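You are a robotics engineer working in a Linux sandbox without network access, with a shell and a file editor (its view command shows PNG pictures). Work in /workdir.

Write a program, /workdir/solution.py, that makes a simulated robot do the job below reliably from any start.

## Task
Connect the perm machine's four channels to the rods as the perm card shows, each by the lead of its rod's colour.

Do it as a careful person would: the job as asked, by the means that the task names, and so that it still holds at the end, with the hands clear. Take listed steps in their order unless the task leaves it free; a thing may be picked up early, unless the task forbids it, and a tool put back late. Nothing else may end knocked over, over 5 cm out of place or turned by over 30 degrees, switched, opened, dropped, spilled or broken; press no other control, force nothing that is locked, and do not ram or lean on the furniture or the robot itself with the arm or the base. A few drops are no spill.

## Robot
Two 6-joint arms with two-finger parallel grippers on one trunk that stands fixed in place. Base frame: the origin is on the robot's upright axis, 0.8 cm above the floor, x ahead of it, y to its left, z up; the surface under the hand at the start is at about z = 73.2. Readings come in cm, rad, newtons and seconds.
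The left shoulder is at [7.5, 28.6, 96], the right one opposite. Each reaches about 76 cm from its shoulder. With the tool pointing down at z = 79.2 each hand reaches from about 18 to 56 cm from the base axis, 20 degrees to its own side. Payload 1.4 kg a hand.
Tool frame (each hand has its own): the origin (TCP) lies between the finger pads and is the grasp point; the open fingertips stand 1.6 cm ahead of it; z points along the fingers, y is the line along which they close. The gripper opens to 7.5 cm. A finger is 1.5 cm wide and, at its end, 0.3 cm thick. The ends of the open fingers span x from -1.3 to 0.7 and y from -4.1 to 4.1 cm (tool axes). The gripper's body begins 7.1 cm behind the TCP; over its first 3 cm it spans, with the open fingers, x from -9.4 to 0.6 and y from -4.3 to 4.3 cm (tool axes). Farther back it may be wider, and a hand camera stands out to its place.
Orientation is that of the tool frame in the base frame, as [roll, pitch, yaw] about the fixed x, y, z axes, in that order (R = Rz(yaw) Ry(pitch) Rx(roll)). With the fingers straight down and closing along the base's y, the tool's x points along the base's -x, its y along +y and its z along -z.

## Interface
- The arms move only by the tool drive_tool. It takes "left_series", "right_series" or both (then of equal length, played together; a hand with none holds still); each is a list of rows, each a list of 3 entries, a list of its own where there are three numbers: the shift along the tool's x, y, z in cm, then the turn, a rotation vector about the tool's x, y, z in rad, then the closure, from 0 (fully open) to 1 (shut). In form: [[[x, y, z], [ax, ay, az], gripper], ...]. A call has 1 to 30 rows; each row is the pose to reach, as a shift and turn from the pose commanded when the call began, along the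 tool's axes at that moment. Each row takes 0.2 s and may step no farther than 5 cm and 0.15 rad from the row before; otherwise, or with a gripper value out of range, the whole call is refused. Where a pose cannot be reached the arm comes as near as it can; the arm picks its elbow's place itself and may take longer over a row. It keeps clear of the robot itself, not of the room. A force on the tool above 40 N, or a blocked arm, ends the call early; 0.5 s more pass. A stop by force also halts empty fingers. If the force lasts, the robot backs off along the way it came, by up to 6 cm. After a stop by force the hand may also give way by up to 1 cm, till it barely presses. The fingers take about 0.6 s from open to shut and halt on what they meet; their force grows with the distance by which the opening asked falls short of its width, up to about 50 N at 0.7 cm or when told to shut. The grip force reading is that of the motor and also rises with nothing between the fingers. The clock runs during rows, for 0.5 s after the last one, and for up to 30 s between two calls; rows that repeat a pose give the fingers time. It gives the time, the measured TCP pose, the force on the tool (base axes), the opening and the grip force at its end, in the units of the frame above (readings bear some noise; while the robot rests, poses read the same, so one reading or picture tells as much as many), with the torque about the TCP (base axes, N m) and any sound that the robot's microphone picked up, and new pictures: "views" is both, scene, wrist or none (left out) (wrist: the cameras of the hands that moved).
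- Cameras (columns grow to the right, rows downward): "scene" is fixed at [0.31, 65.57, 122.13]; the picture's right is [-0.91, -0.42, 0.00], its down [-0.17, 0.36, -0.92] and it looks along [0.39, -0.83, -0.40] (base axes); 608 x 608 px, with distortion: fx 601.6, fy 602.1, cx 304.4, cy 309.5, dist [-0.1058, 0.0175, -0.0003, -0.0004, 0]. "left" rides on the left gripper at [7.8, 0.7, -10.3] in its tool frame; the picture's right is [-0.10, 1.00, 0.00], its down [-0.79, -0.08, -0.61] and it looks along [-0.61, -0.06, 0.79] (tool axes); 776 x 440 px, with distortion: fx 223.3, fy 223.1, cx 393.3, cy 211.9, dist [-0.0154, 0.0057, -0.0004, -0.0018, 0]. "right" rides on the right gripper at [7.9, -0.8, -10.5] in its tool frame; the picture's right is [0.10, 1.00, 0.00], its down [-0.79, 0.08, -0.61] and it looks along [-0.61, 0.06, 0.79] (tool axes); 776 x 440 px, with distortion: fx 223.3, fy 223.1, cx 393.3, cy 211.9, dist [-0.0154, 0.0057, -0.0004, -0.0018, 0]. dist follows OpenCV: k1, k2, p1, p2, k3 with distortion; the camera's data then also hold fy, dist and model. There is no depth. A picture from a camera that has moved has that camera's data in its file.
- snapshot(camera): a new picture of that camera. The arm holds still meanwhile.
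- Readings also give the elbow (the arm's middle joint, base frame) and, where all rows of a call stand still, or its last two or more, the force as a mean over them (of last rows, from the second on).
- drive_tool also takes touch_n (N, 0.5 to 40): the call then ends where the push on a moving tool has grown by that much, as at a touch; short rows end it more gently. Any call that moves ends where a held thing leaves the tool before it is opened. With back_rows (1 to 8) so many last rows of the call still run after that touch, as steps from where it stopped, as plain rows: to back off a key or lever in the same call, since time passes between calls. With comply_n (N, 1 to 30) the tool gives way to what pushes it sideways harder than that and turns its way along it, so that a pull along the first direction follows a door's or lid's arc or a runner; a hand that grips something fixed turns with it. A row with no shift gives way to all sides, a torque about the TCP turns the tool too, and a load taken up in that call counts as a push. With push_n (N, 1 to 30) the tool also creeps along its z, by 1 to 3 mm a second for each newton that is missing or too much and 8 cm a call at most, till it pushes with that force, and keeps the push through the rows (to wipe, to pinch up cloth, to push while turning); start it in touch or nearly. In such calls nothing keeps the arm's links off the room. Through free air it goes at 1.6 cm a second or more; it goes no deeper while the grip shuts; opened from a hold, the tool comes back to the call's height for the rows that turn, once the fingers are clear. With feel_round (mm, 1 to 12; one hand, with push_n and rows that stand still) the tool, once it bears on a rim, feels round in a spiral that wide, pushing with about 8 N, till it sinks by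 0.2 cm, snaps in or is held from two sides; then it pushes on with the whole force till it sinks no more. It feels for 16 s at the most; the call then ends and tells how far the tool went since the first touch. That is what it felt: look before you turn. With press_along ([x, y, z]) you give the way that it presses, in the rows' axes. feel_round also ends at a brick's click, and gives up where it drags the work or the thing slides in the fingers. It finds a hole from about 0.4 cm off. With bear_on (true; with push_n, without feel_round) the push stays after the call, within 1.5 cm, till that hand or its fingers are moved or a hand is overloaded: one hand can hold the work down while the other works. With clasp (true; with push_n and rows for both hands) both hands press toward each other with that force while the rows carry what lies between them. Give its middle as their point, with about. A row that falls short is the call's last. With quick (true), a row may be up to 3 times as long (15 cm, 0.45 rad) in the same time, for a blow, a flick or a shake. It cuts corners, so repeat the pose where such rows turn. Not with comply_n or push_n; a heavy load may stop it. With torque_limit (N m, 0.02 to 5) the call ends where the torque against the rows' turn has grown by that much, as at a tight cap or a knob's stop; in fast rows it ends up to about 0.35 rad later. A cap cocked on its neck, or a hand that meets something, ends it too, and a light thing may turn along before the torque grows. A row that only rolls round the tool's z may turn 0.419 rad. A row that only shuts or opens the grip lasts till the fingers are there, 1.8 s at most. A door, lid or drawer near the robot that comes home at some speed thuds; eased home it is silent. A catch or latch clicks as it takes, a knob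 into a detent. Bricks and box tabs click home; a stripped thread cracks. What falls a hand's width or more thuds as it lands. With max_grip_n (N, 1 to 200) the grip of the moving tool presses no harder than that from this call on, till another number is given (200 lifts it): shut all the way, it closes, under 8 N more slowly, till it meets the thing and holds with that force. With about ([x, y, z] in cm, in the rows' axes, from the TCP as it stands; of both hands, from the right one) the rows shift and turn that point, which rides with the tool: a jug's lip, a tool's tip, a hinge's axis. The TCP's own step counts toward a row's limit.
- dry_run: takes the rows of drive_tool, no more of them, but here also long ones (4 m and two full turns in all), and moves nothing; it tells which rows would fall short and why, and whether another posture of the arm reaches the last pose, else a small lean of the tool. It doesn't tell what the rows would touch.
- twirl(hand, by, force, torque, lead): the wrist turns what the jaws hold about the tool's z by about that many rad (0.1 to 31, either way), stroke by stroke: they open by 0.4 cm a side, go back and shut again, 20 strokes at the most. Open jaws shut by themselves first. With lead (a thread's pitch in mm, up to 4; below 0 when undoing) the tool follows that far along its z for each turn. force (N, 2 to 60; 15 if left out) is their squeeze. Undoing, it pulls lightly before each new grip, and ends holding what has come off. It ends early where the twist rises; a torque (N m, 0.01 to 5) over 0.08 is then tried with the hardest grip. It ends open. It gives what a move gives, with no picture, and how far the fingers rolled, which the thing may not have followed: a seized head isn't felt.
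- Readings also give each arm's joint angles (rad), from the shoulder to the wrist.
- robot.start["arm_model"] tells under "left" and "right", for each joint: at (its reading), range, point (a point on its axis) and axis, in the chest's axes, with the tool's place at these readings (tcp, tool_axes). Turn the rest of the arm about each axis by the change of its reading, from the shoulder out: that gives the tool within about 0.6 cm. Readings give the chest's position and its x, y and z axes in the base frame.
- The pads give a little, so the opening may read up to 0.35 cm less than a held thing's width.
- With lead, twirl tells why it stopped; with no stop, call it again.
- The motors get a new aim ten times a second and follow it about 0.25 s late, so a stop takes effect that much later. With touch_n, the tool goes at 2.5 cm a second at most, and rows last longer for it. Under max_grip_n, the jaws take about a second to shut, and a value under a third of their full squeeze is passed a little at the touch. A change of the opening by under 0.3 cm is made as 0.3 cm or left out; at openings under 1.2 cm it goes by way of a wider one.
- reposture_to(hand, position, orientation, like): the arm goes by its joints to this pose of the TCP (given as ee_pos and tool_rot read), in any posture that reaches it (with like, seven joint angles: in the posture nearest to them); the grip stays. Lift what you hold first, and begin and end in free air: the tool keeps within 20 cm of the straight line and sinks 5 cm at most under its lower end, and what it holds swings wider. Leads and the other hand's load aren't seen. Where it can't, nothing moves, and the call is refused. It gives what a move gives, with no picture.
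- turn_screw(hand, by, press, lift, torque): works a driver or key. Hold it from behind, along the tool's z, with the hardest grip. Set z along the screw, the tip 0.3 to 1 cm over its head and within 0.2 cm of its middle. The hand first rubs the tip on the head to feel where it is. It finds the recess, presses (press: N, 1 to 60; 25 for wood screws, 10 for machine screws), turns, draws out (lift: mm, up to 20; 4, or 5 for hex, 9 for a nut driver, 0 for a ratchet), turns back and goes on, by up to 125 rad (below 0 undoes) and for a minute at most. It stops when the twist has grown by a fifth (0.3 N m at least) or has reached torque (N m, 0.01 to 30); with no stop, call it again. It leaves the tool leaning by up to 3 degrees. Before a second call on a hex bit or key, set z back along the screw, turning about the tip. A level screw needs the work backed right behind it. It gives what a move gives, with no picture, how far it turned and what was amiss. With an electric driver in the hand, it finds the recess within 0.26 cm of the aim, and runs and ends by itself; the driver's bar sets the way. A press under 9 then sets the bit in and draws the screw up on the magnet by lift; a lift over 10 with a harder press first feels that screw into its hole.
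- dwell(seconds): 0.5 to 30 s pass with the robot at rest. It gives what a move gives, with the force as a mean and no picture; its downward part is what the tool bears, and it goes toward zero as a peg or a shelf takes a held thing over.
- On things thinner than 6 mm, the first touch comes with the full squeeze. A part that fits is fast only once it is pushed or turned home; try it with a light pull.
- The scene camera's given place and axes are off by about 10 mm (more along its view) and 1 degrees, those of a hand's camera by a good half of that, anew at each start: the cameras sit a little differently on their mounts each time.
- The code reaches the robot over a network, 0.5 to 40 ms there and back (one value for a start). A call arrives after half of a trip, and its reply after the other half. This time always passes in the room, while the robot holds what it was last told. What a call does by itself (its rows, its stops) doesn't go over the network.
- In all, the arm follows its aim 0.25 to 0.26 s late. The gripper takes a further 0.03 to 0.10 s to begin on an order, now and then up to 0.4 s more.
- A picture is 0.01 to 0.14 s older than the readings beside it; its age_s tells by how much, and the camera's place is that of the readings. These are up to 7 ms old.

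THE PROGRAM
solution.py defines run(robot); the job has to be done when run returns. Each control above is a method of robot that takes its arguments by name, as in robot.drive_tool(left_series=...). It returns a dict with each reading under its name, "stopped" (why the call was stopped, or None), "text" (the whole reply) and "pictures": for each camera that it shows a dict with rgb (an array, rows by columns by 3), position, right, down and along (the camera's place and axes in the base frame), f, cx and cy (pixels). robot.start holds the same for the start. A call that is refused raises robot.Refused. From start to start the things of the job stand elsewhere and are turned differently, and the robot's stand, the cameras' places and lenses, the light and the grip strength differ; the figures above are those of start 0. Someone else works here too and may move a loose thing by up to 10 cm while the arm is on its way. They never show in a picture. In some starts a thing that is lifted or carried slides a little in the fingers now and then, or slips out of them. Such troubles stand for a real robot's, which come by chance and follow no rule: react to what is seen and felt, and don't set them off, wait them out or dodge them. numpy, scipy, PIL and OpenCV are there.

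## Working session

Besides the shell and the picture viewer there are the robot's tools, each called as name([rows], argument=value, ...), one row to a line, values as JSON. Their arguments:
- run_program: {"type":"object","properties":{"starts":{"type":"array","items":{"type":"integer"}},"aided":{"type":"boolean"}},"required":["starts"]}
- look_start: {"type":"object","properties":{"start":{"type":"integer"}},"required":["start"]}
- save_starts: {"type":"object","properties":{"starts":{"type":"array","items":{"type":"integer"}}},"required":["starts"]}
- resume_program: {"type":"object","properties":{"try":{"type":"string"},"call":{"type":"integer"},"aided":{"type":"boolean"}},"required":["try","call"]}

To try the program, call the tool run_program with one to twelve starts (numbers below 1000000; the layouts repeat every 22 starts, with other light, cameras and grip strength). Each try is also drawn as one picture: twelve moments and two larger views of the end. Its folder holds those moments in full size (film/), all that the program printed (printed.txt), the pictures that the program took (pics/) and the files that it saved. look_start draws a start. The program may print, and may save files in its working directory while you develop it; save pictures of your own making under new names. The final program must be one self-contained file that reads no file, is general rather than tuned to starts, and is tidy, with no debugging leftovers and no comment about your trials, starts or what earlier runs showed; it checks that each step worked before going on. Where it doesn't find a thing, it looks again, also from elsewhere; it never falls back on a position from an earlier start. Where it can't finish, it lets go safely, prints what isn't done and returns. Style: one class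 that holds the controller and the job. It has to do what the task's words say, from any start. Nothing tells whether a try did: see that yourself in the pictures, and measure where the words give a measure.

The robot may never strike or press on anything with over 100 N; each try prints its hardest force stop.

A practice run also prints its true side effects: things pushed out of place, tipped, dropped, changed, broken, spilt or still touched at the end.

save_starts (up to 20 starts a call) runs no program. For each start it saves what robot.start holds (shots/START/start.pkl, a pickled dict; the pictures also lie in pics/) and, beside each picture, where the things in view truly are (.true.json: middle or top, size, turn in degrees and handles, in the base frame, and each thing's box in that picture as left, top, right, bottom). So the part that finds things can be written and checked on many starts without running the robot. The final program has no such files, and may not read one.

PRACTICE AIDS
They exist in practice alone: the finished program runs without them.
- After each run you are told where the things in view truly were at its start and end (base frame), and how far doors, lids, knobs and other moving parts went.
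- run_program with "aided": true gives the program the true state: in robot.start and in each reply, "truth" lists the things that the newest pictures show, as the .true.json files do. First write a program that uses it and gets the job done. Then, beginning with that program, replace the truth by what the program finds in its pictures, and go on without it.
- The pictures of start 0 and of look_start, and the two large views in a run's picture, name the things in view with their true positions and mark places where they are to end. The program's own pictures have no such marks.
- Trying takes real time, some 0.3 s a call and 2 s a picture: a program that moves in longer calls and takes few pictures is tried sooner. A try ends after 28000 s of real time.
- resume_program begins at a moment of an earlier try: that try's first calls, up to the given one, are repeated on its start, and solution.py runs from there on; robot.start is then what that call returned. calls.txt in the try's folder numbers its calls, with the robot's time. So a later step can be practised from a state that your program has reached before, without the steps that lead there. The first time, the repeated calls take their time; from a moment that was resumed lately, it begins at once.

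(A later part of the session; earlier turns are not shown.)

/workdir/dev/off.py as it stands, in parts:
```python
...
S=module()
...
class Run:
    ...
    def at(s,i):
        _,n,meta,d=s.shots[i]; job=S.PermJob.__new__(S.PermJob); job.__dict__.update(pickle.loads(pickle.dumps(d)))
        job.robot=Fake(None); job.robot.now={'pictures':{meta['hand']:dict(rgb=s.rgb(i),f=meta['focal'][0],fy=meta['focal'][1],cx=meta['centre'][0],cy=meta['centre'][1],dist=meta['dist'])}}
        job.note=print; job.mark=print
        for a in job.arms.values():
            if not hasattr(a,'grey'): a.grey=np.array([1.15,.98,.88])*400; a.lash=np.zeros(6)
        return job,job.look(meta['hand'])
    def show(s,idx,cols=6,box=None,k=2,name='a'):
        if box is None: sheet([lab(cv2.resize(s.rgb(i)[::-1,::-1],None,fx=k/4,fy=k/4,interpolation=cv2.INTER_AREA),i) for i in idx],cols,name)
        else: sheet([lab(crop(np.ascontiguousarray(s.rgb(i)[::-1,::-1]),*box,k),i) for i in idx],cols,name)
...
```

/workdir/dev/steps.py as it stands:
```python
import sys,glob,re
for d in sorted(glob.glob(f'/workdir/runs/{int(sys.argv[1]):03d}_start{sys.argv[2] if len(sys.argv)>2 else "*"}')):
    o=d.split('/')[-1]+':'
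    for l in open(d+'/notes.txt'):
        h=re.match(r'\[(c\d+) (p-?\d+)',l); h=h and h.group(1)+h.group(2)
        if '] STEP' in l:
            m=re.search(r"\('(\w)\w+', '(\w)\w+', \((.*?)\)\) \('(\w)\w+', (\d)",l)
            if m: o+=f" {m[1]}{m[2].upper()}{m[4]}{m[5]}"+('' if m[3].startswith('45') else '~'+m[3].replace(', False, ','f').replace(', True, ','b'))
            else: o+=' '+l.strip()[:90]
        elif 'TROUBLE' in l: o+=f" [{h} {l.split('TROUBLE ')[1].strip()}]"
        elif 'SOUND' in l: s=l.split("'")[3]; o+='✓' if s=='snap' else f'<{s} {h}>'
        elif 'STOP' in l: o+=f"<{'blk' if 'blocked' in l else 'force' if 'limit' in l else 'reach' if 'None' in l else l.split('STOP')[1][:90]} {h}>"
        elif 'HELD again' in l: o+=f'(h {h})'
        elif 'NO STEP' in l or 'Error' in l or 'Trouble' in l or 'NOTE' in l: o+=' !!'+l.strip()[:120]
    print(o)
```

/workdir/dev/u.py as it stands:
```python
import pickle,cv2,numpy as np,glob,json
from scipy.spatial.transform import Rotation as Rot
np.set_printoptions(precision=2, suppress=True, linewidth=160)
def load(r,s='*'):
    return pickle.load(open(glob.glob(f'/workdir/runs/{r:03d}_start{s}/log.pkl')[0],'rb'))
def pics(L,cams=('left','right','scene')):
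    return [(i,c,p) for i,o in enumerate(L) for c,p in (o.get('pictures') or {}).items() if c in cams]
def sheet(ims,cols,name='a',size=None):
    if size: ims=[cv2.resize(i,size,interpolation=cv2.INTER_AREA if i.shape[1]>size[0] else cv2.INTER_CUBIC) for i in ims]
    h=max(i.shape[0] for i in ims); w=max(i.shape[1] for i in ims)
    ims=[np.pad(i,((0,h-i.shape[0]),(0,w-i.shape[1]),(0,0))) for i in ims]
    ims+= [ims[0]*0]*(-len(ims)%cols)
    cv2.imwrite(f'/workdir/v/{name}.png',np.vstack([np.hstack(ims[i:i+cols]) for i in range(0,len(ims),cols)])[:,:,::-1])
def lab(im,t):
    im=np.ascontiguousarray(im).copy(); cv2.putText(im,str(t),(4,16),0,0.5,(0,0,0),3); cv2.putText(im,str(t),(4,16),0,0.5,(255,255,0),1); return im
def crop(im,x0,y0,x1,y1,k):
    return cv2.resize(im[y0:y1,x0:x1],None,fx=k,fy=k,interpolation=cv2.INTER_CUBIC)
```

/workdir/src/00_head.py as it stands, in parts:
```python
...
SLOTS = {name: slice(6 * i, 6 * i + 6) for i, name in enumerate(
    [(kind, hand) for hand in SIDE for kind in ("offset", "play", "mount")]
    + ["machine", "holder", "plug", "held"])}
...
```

run_program(starts=[0,3,4,5,8,13,19,21])

```text
start 0: the program ran to its end; ended at 574 s after 305 calls; force stops 0; side effects: none; picture: runs/012_start0/film.png
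truly, at the start (base frame, cm): red lead middle [31.9, -18.0, 73.5]; red plug middle [28.3, 5.0, 73.9], turned -171.0 degrees; red plug middle [35.2, -41.0, 73.9], turned -171.0 degrees; blue lead middle [33.8, -3.5, 73.5]; blue plug middle [30.8, 19.6, 73.9], turned -173.0 degrees; blue plug middle [36.6, -26.6, 73.9], turned -173.0 degrees; yellow lead middle [45.5, -21.0, 73.5]; yellow plug middle [38.6, 1.2, 73.9], turned -163.0 degrees; yellow plug middle [52.3, -43.3, 73.9], turned -163.0 degrees; green lead middle [40.8, -8.8, 73.5]; green plug middle [37.8, 14.3, 73.9], turned -173.0 degrees; green plug middle [43.4, -32.0, 73.9], turned -173.0 degrees; perm machine middle [52.7, 3.3, 79.0], turned -81.0 degrees; perm rod holder middle [54.0, -22.1, 76.6], turned -85.0 degrees
truly, at the end (base frame, cm): red lead middle [35.8, -12.9, 75.2]; red plug middle [47.3, -5.1, 77.4], turned 100.0 degrees; red plug middle [48.5, -19.9, 77.4], turned -86.0 degrees; blue lead middle [38.4, -8.9, 75.6]; blue plug middle [44.7, 9.0, 77.4], turned 101.0 degrees; blue plug middle [48.9, -24.7, 77.4], turned -86.0 degrees; yellow lead middle [38.0, -16.1, 75.1]; yellow plug middle [46.4, -0.4, 77.4], turned 100.0 degrees; yellow plug middle [49.3, -29.5, 77.4], turned -86.0 degrees; green lead middle [35.3, -7.0, 75.4]; green plug middle [45.5, 4.3, 77.4], turned 100.0 degrees; green plug middle [48.1, -15.1, 77.4], turned -86.0 degrees
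seated 8 steps 8 ssssssss

start 3: the program ran to its end; ended at 734 s after 377 calls; force stops 0; side effects: none; picture: runs/012_start3/film.png
truly, at the start (base frame, cm): red lead middle [35.3, -5.0, 74.5]; red plug middle [33.9, 17.6, 74.7], turned -160.0 degrees; red plug middle [33.2, -28.1, 74.7], turned -178.0 degrees; blue lead middle [33.0, 10.1, 74.3]; blue plug middle [30.5, 33.0, 74.7], turned -174.0 degrees; blue plug middle [35.5, -12.7, 74.7], turned 176.0 degrees; yellow lead middle [37.5, 1.1, 74.3]; yellow plug middle [35.4, 24.3, 74.7], turned -175.0 degrees; yellow plug middle [39.3, -22.1, 74.7], turned -175.0 degrees; green lead middle [44.4, 2.0, 74.3]; green plug middle [42.2, 25.2, 74.7], turned -175.0 degrees; green plug middle [46.4, -21.2, 74.7], turned -175.0 degrees; perm machine middle [55.5, 8.3, 79.9], turned -90.0 degrees; perm rod holder middle [56.4, -15.2, 77.4], turned -91.0 degrees
truly, at the end (base frame, cm): red lead middle [36.9, -6.7, 76.0]; red plug middle [48.3, 1.1, 78.2], turned 90.0 degrees; red plug middle [49.7, -13.1, 78.2], turned -89.0 degrees; blue lead middle [40.5, -1.3, 76.5]; blue plug middle [48.3, 15.5, 78.2], turned 90.0 degrees; blue plug middle [49.9, -17.9, 78.2], turned -90.0 degrees; yellow lead middle [39.6, -7.6, 75.9]; yellow plug middle [48.3, 5.9, 78.2], turned 90.0 degrees; yellow plug middle [49.9, -22.7, 78.2], turned -90.0 degrees; green lead middle [38.2, -1.8, 76.1]; green plug middle [48.3, 10.7, 78.2], turned 90.0 degrees; green plug middle [49.7, -8.3, 78.2], turned -89.0 degrees
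seated 8 steps 12 ssssssss

start 4: the program ran to its end; ended at 638 s after 346 calls; force stops 0; side effects: none; picture: runs/012_start4/film.png
truly, at the start (base frame, cm): red lead middle [34.8, -2.5, 73.8]; red plug middle [32.2, 20.5, 74.2], turned -170.0 degrees; red plug middle [36.2, -25.8, 74.2], turned -175.0 degrees; blue lead middle [33.8, 14.3, 73.7]; blue plug middle [36.2, 37.5, 74.2], turned 173.0 degrees; blue plug middle [31.0, -8.8, 74.2], turned 174.0 degrees; yellow lead middle [40.0, 6.3, 73.7]; yellow plug middle [37.8, 29.5, 74.2], turned -175.0 degrees; yellow plug middle [42.0, -16.9, 74.2], turned -175.0 degrees; green lead middle [45.8, 9.8, 73.7]; green plug middle [44.5, 33.0, 74.2], turned -177.0 degrees; green plug middle [46.9, -13.5, 74.2], turned -177.0 degrees; perm machine middle [54.8, 20.2, 79.3], turned -82.0 degrees
truly, at the end (base frame, cm): red lead middle [38.5, 7.5, 75.5]; red plug middle [48.8, 13.9, 77.6], turned 90.0 degrees; red plug middle [50.0, -3.9, 77.6], turned -89.0 degrees; blue lead middle [43.0, 9.6, 77.0]; blue plug middle [48.9, 28.3, 77.7], turned 91.0 degrees; blue plug middle [50.2, -8.7, 77.7], turned -89.0 degrees; yellow lead middle [40.6, 2.4, 75.7]; yellow plug middle [48.8, 18.7, 77.7], turned 90.0 degrees; yellow plug middle [50.3, -13.5, 77.6], turned -89.0 degrees; green lead middle [38.3, 12.2, 75.4]; green plug middle [48.9, 23.5, 77.7], turned 90.0 degrees; green plug middle [49.9, 0.9, 77.6], turned -88.0 degrees; perm machine middle [56.1, 21.1, 79.3], turned -90.0 degrees
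seated 8 steps 9 ssssssss

start 5: the program ran to its end; ended at 642 s after 327 calls; force stops 0; side effects: none; picture: runs/012_start5/film.png
truly, at the start (base frame, cm): red lead middle [36.1, -5.5, 74.1]; red plug middle [32.1, 17.5, 74.5], turned -170.0 degrees; red plug middle [39.8, -28.5, 74.5], turned -170.0 degrees; blue lead middle [38.1, 10.3, 74.1]; blue plug middle [39.5, 33.6, 74.5], turned 178.0 degrees; blue plug middle [35.9, -12.9, 74.6], turned 176.0 degrees; yellow lead middle [43.3, -5.0, 74.1]; yellow plug middle [41.1, 18.2, 74.5], turned -175.0 degrees; yellow plug middle [45.3, -28.2, 74.5], turned -175.0 degrees; green lead middle [44.7, 10.0, 74.1]; green plug middle [43.6, 33.2, 74.5], turned -177.0 degrees; green plug middle [45.7, -13.3, 74.5], turned -177.0 degrees; perm machine middle [55.5, 15.8, 79.7], turned -85.0 degrees; perm rod holder middle [54.3, -9.8, 77.2], turned -87.0 degrees
truly, at the end (base frame, cm): red lead middle [37.8, 1.9, 75.7]; red plug middle [48.9, 8.0, 78.0], turned 95.0 degrees; red plug middle [49.8, -7.8, 78.0], turned -90.0 degrees; blue lead middle [40.8, 4.4, 76.5]; blue plug middle [47.7, 22.3, 78.0], turned 95.0 degrees; blue plug middle [49.9, -12.6, 78.0], turned -90.0 degrees; yellow lead middle [39.6, -2.9, 75.7]; yellow plug middle [48.5, 12.7, 78.0], turned 95.0 degrees; yellow plug middle [49.9, -17.4, 78.0], turned -90.0 degrees; green lead middle [38.1, 6.6, 75.8]; green plug middle [48.1, 17.5, 78.1], turned -150.0 degrees; green plug middle [49.8, -3.0, 78.0], turned -88.0 degrees
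seated 8 steps 10 ssssssss

start 8: the program ran to its end; ended at 704 s after 367 calls; force stops 0; side effects: perm rods was pushed out of place; picture: runs/012_start8/film.png
truly, at the start (base frame, cm): red lead middle [35.3, 12.7, 73.3]; red plug middle [32.3, 35.8, 73.8], turned -173.0 degrees; red plug middle [38.1, -10.4, 73.8], turned -173.0 degrees; blue lead middle [45.2, 19.3, 73.6]; blue plug middle [45.7, 42.4, 73.8], turned 180.0 degrees; blue plug middle [44.6, -3.8, 73.8], turned 175.0 degrees; yellow lead middle [45.1, 8.6, 73.5]; yellow plug middle [44.0, 31.5, 73.8], turned -171.0 degrees; yellow plug middle [46.5, -14.4, 73.8], turned -179.0 degrees; green lead middle [45.3, 15.5, 73.5]; green plug middle [41.3, 38.4, 73.8], turned -174.0 degrees; green plug middle [49.5, -7.3, 73.8], turned -169.0 degrees; perm machine middle [58.5, 22.8, 78.9], turned -77.0 degrees
truly, at the end (base frame, cm): red lead middle [38.6, 23.7, 75.3]; red plug middle [53.3, 15.8, 77.3], turned 95.0 degrees; red plug middle [38.1, 15.0, 77.6], turned -127.0 degrees; blue lead middle [35.0, 26.5, 75.0]; blue plug middle [51.7, 30.1, 77.3], turned 97.0 degrees; blue plug middle [35.2, 11.1, 77.5], turned -127.0 degrees; yellow lead middle [34.4, 17.2, 74.4]; yellow plug middle [52.8, 20.5, 77.2], turned 97.0 degrees; yellow plug middle [31.8, 7.6, 77.2], turned -126.0 degrees; green lead middle [39.3, 20.6, 75.1]; green plug middle [52.3, 25.3, 77.3], turned 96.0 degrees; green plug middle [40.9, 18.8, 77.8], turned -126.0 degrees
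seated 7 steps 9 sssssss

start 13: the program ran to its end; ended at 1179 s after 588 calls; force stops 0; side effects: none; picture: runs/012_start13/film.png
truly, at the start (base frame, cm): red lead middle [37.3, -12.5, 75.0]; red plug middle [40.5, 10.5, 75.4], turned 172.0 degrees; red plug middle [33.8, -35.6, 75.4], turned 172.0 degrees; blue lead middle [43.4, -12.0, 75.0]; blue plug middle [46.8, 11.0, 75.4], turned 171.0 degrees; blue plug middle [39.8, -35.0, 75.4], turned 171.0 degrees; yellow lead middle [52.9, -29.3, 75.0]; yellow plug middle [49.1, -6.4, 75.4], turned -170.0 degrees; yellow plug middle [56.6, -52.3, 75.4], turned -170.0 degrees; green lead middle [49.3, -17.3, 75.0]; green plug middle [52.4, 5.8, 75.4], turned 172.0 degrees; green plug middle [45.9, -40.3, 75.4], turned 172.0 degrees; perm rod holder middle [59.2, -30.9, 78.2], turned -101.0 degrees; perm machine middle [62.0, -6.4, 80.6], turned -94.0 degrees
truly, at the end (base frame, cm): red lead middle [42.7, -21.5, 76.7]; red plug middle [54.9, -13.5, 78.9], turned 88.0 degrees; red plug middle [53.2, -30.3, 79.1], turned -96.0 degrees; blue lead middle [46.6, -16.6, 77.4]; blue plug middle [55.4, 0.8, 78.9], turned 89.0 degrees; blue plug middle [52.6, -35.1, 79.1], turned -97.0 degrees; yellow lead middle [50.0, -30.6, 75.6]; yellow plug middle [49.4, -16.4, 76.1], turned 77.0 degrees; yellow plug middle [52.2, -39.9, 79.2], turned -96.0 degrees; green lead middle [43.7, -16.4, 76.6]; green plug middle [55.2, -3.9, 78.9], turned 88.0 degrees; green plug middle [53.7, -25.6, 79.0], turned -95.0 degrees; perm rod holder middle [60.1, -33.5, 78.2], turned -96.0 degrees
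seated 7 steps 24 sssssss

start 19: the program ran to its end; ended at 632 s after 334 calls; force stops 0; side effects: none; picture: runs/012_start19/film.png
truly, at the start (base frame, cm): red lead middle [33.0, -4.4, 74.6]; red plug middle [32.4, 18.9, 75.0], turned -179.0 degrees; red plug middle [33.3, -27.7, 75.0], turned -179.0 degrees; blue lead middle [40.8, 8.8, 74.6]; blue plug middle [48.8, 29.6, 75.0], turned 167.0 degrees; blue plug middle [38.9, -12.3, 75.0], turned -155.0 degrees; yellow lead middle [42.3, -2.9, 74.7]; yellow plug middle [41.6, 20.3, 75.1], turned 179.0 degrees; yellow plug middle [43.9, -26.0, 75.0], turned -178.0 degrees; green lead middle [45.2, 10.4, 74.7]; green plug middle [42.6, 33.5, 75.0], turned 178.0 degrees; green plug middle [47.0, -12.6, 75.0], turned 176.0 degrees; perm machine middle [55.2, 12.2, 80.2], turned -80.0 degrees
truly, at the end (base frame, cm): red lead middle [38.3, -3.4, 76.4]; red plug middle [49.3, 6.0, 78.5], turned 90.0 degrees; red plug middle [51.0, -11.1, 78.5], turned -87.0 degrees; blue lead middle [43.3, 1.8, 77.0]; blue plug middle [49.3, 20.4, 78.6], turned 91.0 degrees; blue plug middle [51.2, -15.8, 78.5], turned -88.0 degrees; yellow lead middle [42.4, -4.2, 76.8]; yellow plug middle [49.3, 10.8, 78.5], turned 90.0 degrees; yellow plug middle [51.3, -20.7, 78.5], turned -87.0 degrees; green lead middle [38.9, 5.5, 76.2]; green plug middle [49.3, 15.6, 78.5], turned 90.0 degrees; green plug middle [50.7, -6.3, 78.5], turned -87.0 degrees
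seated 8 steps 10 ssssssss

start 21: the program ran to its end; ended at 869 s after 435 calls; force stops 0; side effects: none; picture: runs/012_start21/film.png
truly, at the start (base frame, cm): red lead middle [45.5, 16.1, 75.2]; red plug middle [47.9, 39.2, 75.6], turned 174.0 degrees; red plug middle [42.5, -7.0, 75.6], turned 171.0 degrees; blue lead middle [45.6, 2.9, 75.2]; blue plug middle [45.4, 25.5, 75.6], turned -164.0 degrees; blue plug middle [43.1, -20.2, 75.6], turned 177.0 degrees; yellow lead middle [49.2, 5.6, 75.2]; yellow plug middle [50.1, 28.9, 75.6], turned 177.0 degrees; yellow plug middle [48.1, -17.7, 75.6], turned 177.0 degrees; green lead middle [61.5, 11.2, 75.2]; green plug middle [69.0, 33.2, 75.7], turned 161.0 degrees; green plug middle [53.8, -10.8, 75.6], turned 162.0 degrees
truly, at the end (base frame, cm): red lead middle [46.2, 4.7, 77.1]; red plug middle [55.5, 7.9, 79.4], turned 82.0 degrees; red plug middle [58.5, -4.4, 79.1], turned -96.0 degrees; blue lead middle [48.4, 7.0, 77.6]; blue plug middle [57.4, 22.1, 79.4], turned 83.0 degrees; blue plug middle [58.0, -9.2, 79.1], turned -96.0 degrees; yellow lead middle [46.5, 0.1, 76.9]; yellow plug middle [56.1, 12.6, 79.4], turned 82.0 degrees; yellow plug middle [57.5, -14.0, 79.1], turned -96.0 degrees; green lead middle [58.8, 10.9, 75.8]; green plug middle [67.1, 30.6, 75.7], turned 157.0 degrees; green plug middle [58.9, 0.3, 79.1], turned -95.0 degrees
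seated 7 steps 14 sssssss
```

```bash
cd /workdir/dev; python steps.py 12
```

```text
012_start0: bRh2(h c36p15)✓ rRh1✓ yRm2✓ rRm3✓ bRm0✓ gRh0✓ yRh3✓ gRm1✓
012_start13: rRh1✓ bRh2✓ rRm3✓ yRm2 [c161p62 the plug lies badly in the fingers] gRh0 [c174p66 the plug doesn't show between the fingers] gRm1✓ bRm0✓ gRh0~0f0(h c269p103) gRh0~20f0 gRh0~0f0 gRh0(h c320p118)✓ yRh3~0f20 yRh3✓ yRm2~40b0 [c445p166 the plug isn't where it was] yLm2~40b0 [c461p172 the plug isn't where it was] yRm2 [c470p175 the plug isn't where it was] yRm2~20f-20 [c485p181 the plug can't be taken as it lies] yRm2~0f-20 [c500p187 the plug can't be taken as it lies] yRm2~40b-20 [c516p193 the plug can't be taken as it lies] yRm2~0b-20 [c530p199 the plug isn't where it was] yRm2~20b-20 [c545p205 the plug isn't where it was] yRm2~40b0 [c560p211 the plug isn't where it was] yLm2~40b-20 [c576p217 the plug isn't where it was] yRm2 [c585p220 the plug isn't where it was]
012_start19: gLm1✓ yRm2✓ gRh0✓ bRh2~0f0 bRh2✓ yRh3✓ rRm3✓ rRh1✓ bRm0~40f-20(h c287p106) bLm0✓
012_start21: yLm2✓ rLh1✓ rLm3✓ gRh0~20b0 bLm0(h c168p59) [c170p60 the plug lies badly in the fingers] bLm0✓ gRh0~40b0 gRh0~20b20 gRh0~0b0(h c249p85) gRh0~20b0 gLh0(h c291p95)✓ bRh2~0f0 bRh2✓ yRh3✓ !![c434 p149 866s] NO STEP
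012_start3: gLm1~0f0(h c42p16) gRm1✓ gRh0✓ bRh2~0b0(h c136p50) bRh2✓ yRm2✓ rLh1✓ rRm3✓ yRh3~0f0 yRh3✓ bLm0~0f0 bLm0✓
012_start4: rRm3✓ rLh1✓ gLh0✓ bLh2(h c156p60)✓ yLh3✓ yRm2✓ bLm0✓ gLm1~0f0(h c310p118) gLm1✓
012_start5: rRm3✓ yRm2✓ bLm0✓ rRh1✓ gRh0~0f0 gLh0✓ bLh2✓ yRh3✓ gLm1~0f0 gLm1✓
012_start8: gLm1✓ yLm2✓ bLm0✓ rLm3✓ rLh1✓ bLh2✓ gRh0~0f0 gLh0✓ yLh3 [c342p122 the arm can't push any farther]< stopped in row 7 (left hand): the held thing left the tool; the commanded pose is now the c355p126> !![c365 p130 696s] NO STEP
```

```bash
cd /workdir/dev; grep -E "^\[c(3[2-6][0-9]) " ../runs/012_start8/notes.txt | cut -c1-190; python - <<'E'
from off import *
R=Run(12,8); R.show([113,117,119,120,121,122,123,124,125],3,k=2.7)
E
```

```text
[c321 p115 607s] hover [-0.16 -0.29 -0.06] 0.34
[c321 p115 607s] finger place 0.00 0
[c323 p116 610s] plug 27 1.00 1.78 [ 43.41 -19.73   0.54  -1.5   -0.02  -0.  ]
[c324 p116 612s] settle [0.38 0.18 0.4 ]
[c326 p116 615s] settle [-0.03 -0.15 -0.11]
[c327 p116 617s] width 1.33 55.20
[c329 p117 619s] held 28 1.00 0.33 [ 0.11 -0.02 -1.64  0.    0.76  0.  ] 1.30
[c331 p118 626s] held 28 1.00 0.23 [ 0.11 -0.   -1.64 -0.    0.76 -0.  ] 1.30
[c331 p118 626s] line up [-3.91  0.34  1.52]
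[c333 p119 628s] held 34 0.97 0.04 [ 0.1  -0.   -1.65  0.    0.76 -0.  ] 1.30
[c333 p119 628s] line up [-1.87 -0.11  0.17]
[c335 p120 630s] held 34 0.97 0.01 [ 0.1  -0.01 -1.65  0.    0.76  0.  ] 1.30
[c335 p120 630s] line up [-0.61 -0.08  0.08]
[c335 p120 630s] MARK lined up
[c336 p120 632s] press 3
[c338 p121 635s] held 34 1.00 0.01 [ 0.1  -0.   -1.65  0.    0.77  0.  ] 1.30
[c338 p121 635s] gauge [ 0.33 -0.    0.12] unit [54.63 -1.99 -0.18] [1.43 1.71 0.4 ] F [-9.1, 8.3, 1.0] [0.93]
[c339 p121 639s] press 8
[c341 p122 642s] held 34 1.00 0.01 [ 0.1  -0.   -1.65  0.    0.76 -0.  ] 1.30
[c341 p122 642s] gauge [0.83 0.02 0.1 ] unit [55.19 -2.18 -0.25] [4.78 1.71 0.65] F [-12.3, 8.7, -0.8] [0.94]
[c341 p122 642s] press 12
[c342 p122 643s] TROUBLE the arm can't push any farther
[c346 p122 652s] MARK step
[c350 p124 661s] scan  ['machine']
[c355 p126 671s] STOP stopped in row 7 (left hand): the held thing left the tool; the commanded pose is now the measured one []
[c365 p130 696s] scan  ['machine']
[c365 p130 696s] NO STEP
```

View /workdir/v/a.png

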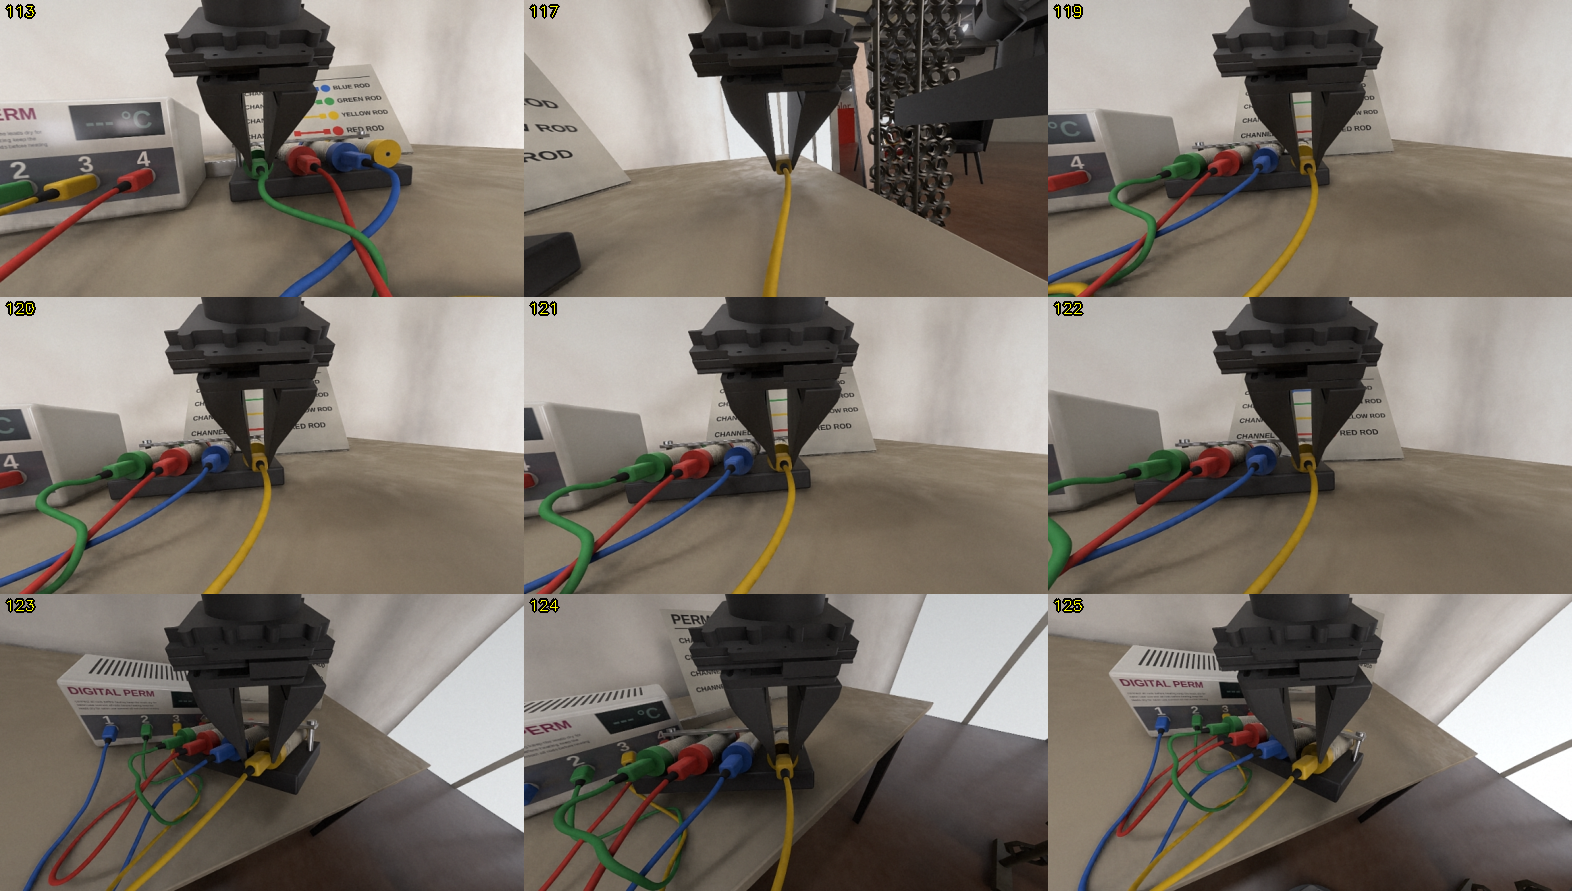

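```bash
cd /workdir/dev; grep -E "^\[c(1[4-7][0-9]) " ../runs/012_start13/notes.txt | cut -c1-170; grep -E "STEP|scan" ../runs/012_start13/notes.txt | sed -n 13,30p | cut -c1-190; python - <<'E'
from off import *
R=Run(12,13); R.show([13,56,57,58,59,61,62,63,65,66,165,166],3,k=2.7)
E
```

```text
[c142 p54 276s] hover [ 0.05  0.07 -0.06] -0.90
[c142 p54 276s] finger place 0.01 0.30
[c144 p55 279s] plug 28 1.00 0.13 [49.21 -5.6   0.59  1.78 -0.01  0.01]
[c145 p55 281s] settle [-0.03 -0.14  0.08]
[c146 p55 283s] width 1.33 50.40
[c148 p56 285s] held 34 0.91 0.80 [-0.19  0.01 -1.62 -0.    0.76 -0.  ] 1.29
[c151 p57 293s] held 34 1.00 0.28 [-0.19  0.   -1.62  0.    0.74 -0.  ] 1.29
[c151 p57 293s] line up [-3.64 -2.59  1.34]
[c153 p58 296s] held 34 0.97 0.14 [-0.18  0.   -1.61  0.    0.72 -0.  ] 1.29
[c153 p58 296s] line up [-1.74 -1.69 -0.27]
[c155 p59 298s] held 34 0.97 0.09 [-0.17  0.   -1.6  -0.    0.71 -0.  ] 1.29
[c155 p59 298s] line up [-1.88 -1.59 -0.14]
[c157 p60 300s] held 34 0.97 0.05 [-0.16  0.   -1.59  0.    0.71 -0.  ] 1.29
[c157 p60 300s] line up [-1.57 -1.4  -0.14]
[c159 p61 302s] held 34 0.97 0.10 [-0.15  0.01 -1.58 -0.    0.7  -0.  ] 1.29
[c159 p61 302s] line up [-2.09 -1.51 -0.43]
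[c161 p62 304s] held 34 0.97 0.04 [-0.15  0.01 -1.58  0.    0.69 -0.  ] 1.29
[c161 p62 304s] line up [-1.76 -1.38 -0.1 ]
[c161 p62 304s] TROUBLE the plug lies badly in the fingers
[c165 p62 313s] MARK step
[c169 p64 321s] scan g(46.6,-39.2,-95) y(57.3,-50.8,-80) g(52.0,6.5,72) ['machine', 'holder']
[c169 p64 321s] STEP ('green', 'right', (45, False, 0)) ('holder', 0) 0.68 [ 46.6  -39.18  74.26] None
[c172 p65 330s] hover [-0.05 -0.14 -0.08] -1.44
[c172 p65 330s] finger place 0.00 0
[c174 p66 333s] plug 0 0.00 0.00 [ 46.53 -39.32   0.54  -1.69  -0.03  -0.03]
[c174 p66 333s] TROUBLE the plug doesn't show between the fingers
[c176 p66 336s] MARK step
[c222 p85 413s] scan g(46.7,-39.1,-102) y(57.3,-50.8,-80) b(45.8,7.3,69) ['machine', 'holder']
[c222 p85 413s] STEP ('blue', 'right', (45, False, 0)) ('machine', 0) 0.51 [45.79  7.35 74.33] None
[c260 p100 476s] scan g(46.7,-39.1,-103) y(57.3,-50.8,-80) ['machine', 'holder']
[c260 p100 476s] STEP ('green', 'right', (0, False, 0)) ('holder', 0) 2.30 [ 46.72 -39.08  74.32] (array([ 43.59, -37.37,  74.39]), -80)
[c277 p105 511s] scan g(43.8,-38.6,-106) y(57.3,-50.8,-80) ['machine', 'holder']
[c277 p105 511s] STEP ('green', 'right', (20, False, 0)) ('holder', 0) 2.61 [ 43.77 -38.56  74.33] (array([ 39.59, -37.37,  74.37]), -80)
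[c294 p110 557s] scan g(39.1,-38.8,-113) y(57.3,-50.8,-79) ['machine', 'holder']
[c294 p110 557s] STEP ('green', 'right', (0, False, 0)) ('holder', 0) 2.23 [ 39.07 -38.79  74.37] (array([ 43.58, -39.38,  74.39]), -80)
[c311 p115 593s] scan g(44.1,-39.9,-94) y(57.4,-50.9,-79) ['machine', 'holder']
[c311 p115 593s] STEP ('green', 'right', (45, False, 0)) ('holder', 0) 1.86 [ 44.08 -39.94  74.34] None
[c365 p135 686s] scan y(57.4,-50.9,-80) ['machine', 'holder']
[c365 p135 686s] STEP ('yellow', 'right', (0, False, 20)) ('holder', 3) 3.15 [ 57.39 -50.88  74.34] (array([ 45.56, -53.36,  74.37]), -80)
[c382 p140 721s] scan y(46.9,-50.6,-103) ['machine']
[c382 p140 721s] STEP ('yellow', 'right', (45, False, 0)) ('holder', 3) 0.31 [ 46.86 -50.56  74.33] None
[c436 p162 818s] scan  ['machine', 'holder']
[c442 p165 830s] scan y(50.1,-14.4,110) ['machine', 'holder']
[c442 p165 830s] STEP ('yellow', 'right', (40, True, 0)) ('machine', 2) 3.33 [ 50.13 -14.39  74.44] (array([ 37.49, -12.42,  74.46]), -100)
[c451 p168 855s] scan  ['machine', 'holder']
```

View /workdir/v/a.png

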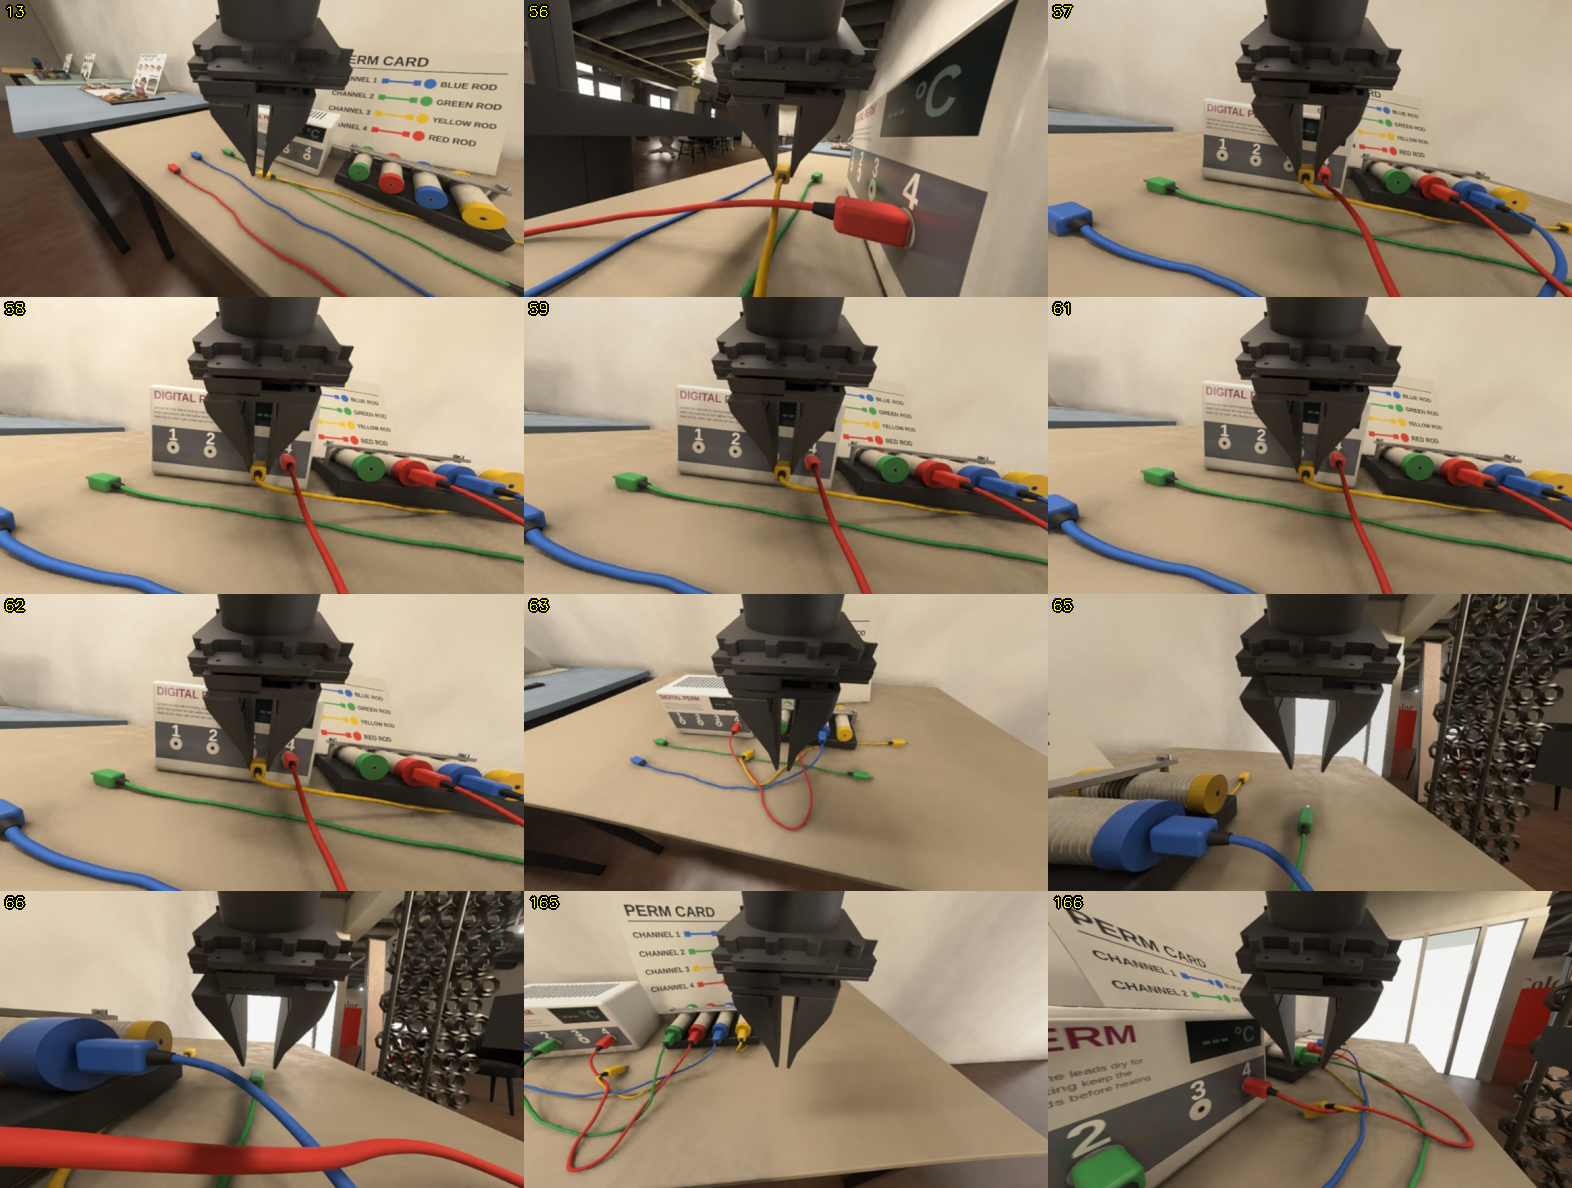

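```bash
cd /workdir/dev; grep -E "STEP|scan" ../runs/012_start21/notes.txt | cut -c1-200 | head -24; grep -E "^\[c(16[0-9]|170) " ../runs/012_start21/notes.txt | cut -c1-170; python - <<'E'
from off import *
R=Run(12,21); R.show([2,4,14,15,16,17,59,60,143,144,147,148],3,k=2.7)
j=R.at(14)[0]; print(j.state[S.SLOTS['machine']],j.state[S.SLOTS['holder']])
j=R.at(148)[0]; print(j.state[S.SLOTS['machine']],j.state[S.SLOTS['holder']])
E
```

```text
[c41 p18 92s] scan r(41.6,-8.3,-102) g(52.8,-12.6,-111) b(41.5,-21.5,-95) y(46.6,-19.2,-95) b(45.9,23.5,101) r(48.9,37.2,82) g(69.4,30.4,66) y(50.7,26.8,88) ['machine', 'holder']
[c41 p18 92s] STEP ('yellow', 'left', (45, False, 0)) ('machine', 2) 0.19 [50.72 26.77 74.61] None
[c71 p28 151s] scan r(41.7,-8.4,-103) r(48.7,37.2,80) g(52.8,-12.7,-104) g(68.9,29.9,62) b(41.8,-21.8,-95) b(45.9,23.7,98) y(47.4,-20.1,-82) ['machine', 'holder']
[c71 p28 151s] STEP ('red', 'left', (45, False, 0)) ('holder', 1) 0.49 [41.66 -8.39 74.75] None
[c103 p38 211s] scan r(48.5,33.5,76) g(53.0,-12.9,-105) g(69.2,29.9,60) b(41.9,-22.0,-96) b(45.8,23.8,104) y(47.4,-20.2,-68) ['machine', 'holder']
[c103 p38 211s] STEP ('red', 'left', (45, False, 0)) ('machine', 3) 0.22 [48.55 33.52 74.71] None
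[c138 p51 276s] scan g(52.9,-12.6,-107) g(69.2,30.0,61) b(41.9,-22.0,-95) y(47.2,-20.0,-64) ['machine', 'holder']
[c138 p51 276s] STEP ('green', 'right', (20, True, 0)) ('holder', 0) 2.75 [ 52.95 -12.64  74.64] (array([ 47.46, -13.59,  74.68]), -80)
[c156 p56 320s] scan b(41.7,-21.8,-96) y(47.1,-20.0,-64) g(50.0,-10.3,-116) b(42.0,24.5,74) ['machine', 'holder']
[c156 p56 320s] STEP ('blue', 'left', (45, False, 0)) ('machine', 0) 0.36 [41.98 24.47 74.64] None
[c176 p61 367s] scan g(50.1,-10.4,-117) g(69.2,30.0,59) b(41.8,-17.6,-90) b(54.9,20.9,12) y(47.1,-19.9,-63) ['machine', 'holder']
[c176 p61 367s] STEP ('blue', 'left', (45, False, 0)) ('machine', 0) 0.19 [54.86 20.9  74.75] None
[c205 p72 416s] scan g(50.1,-10.5,-118) g(69.0,30.0,61) b(41.8,-15.8,-90) y(47.1,-20.0,-62) ['holder']
[c205 p72 416s] STEP ('green', 'right', (40, True, 0)) ('holder', 0) 2.82 [ 50.13 -10.45  74.72] (array([ 47.28, -13.23,  74.77]), -80)
[c225 p77 462s] scan b(41.8,-15.5,-91) y(47.1,-19.9,-64) g(49.4,-9.8,-116) ['machine', 'holder']
[c225 p77 462s] STEP ('green', 'right', (20, True, 20)) ('holder', 0) 3.60 [49.4  -9.78 74.8 ] (array([39.49, -7.28, 74.79]), -100)
[c241 p82 496s] scan b(41.7,-14.2,-86) y(47.0,-19.9,-63) g(45.1,-6.3,-131) ['machine']
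[c241 p82 496s] STEP ('green', 'right', (0, True, 0)) ('holder', 0) 2.24 [45.08 -6.28 74.97] (array([ 47.46, -11.29,  74.82]), -80)
[c258 p87 531s] scan b(41.7,-14.2,-87) y(47.0,-19.9,-64) g(48.4,-10.1,-111) ['machine']
[c258 p87 531s] STEP ('green', 'right', (20, True, 0)) ('holder', 0) 2.65 [ 48.36 -10.07  74.89] (array([ 43.45, -19.29,  74.83]), -80)
[c279 p92 576s] scan g(49.2,-13.8,-91) b(41.7,-14.3,-86) y(45.1,-20.8,-75) ['holder']
[c279 p92 576s] STEP ('green', 'left', (45, False, 0)) ('holder', 0) 1.45 [ 49.17 -13.83  74.81] None
[c329 p111 666s] scan b(41.8,-14.4,-85) y(45.2,-20.9,-75) ['holder']
[c329 p111 666s] STEP ('blue', 'right', (0, False, 0)) ('holder', 2) 2.40 [ 41.78 -14.36  74.92] (array([ 47.45, -11.3 ,  74.88]), -40)
[c160 p57 336s] hover [-0.24  0.21  0.01] 3.60
[c160 p57 336s] finger place 0.00 0
[c162 p58 339s] plug 27 0.93 1.93 [41.7  24.61  0.68  1.36 -0.02 -0.03]
[c163 p58 341s] settle [-0.1  -0.17  0.17]
[c165 p58 344s] settle [0.03 0.29 0.05]
[c166 p58 346s] width 1.29 55.10
[c168 p59 348s] held 27 0.67 1.35 [ 0.02 -0.05 -1.54  0.    0.77  0.  ] 1.29
[c168 p59 348s] HELD again 27 0.89 3.30 [ 0.22 -0.05 -1.35  0.    0.59  0.  ] 1.29
[c170 p60 355s] held 27 0.89 0.58 [ 0.19 -0.08 -1.38  0.    0.59  0.  ] 1.33
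[c170 p60 355s] line up [-3.57 -0.23  2.53]
[c170 p60 355s] TROUBLE the plug lies badly in the fingers
[59.2  15.03  0.13 -0.17  0.04 -0.  ] [58.45 -9.2  -0.09 -0.13 -0.   -0.  ]
[60.53 14.49  0.09 -0.08  0.04  0.01] [58.39 -9.32 -0.07 -0.13  0.02 -0.  ]
```

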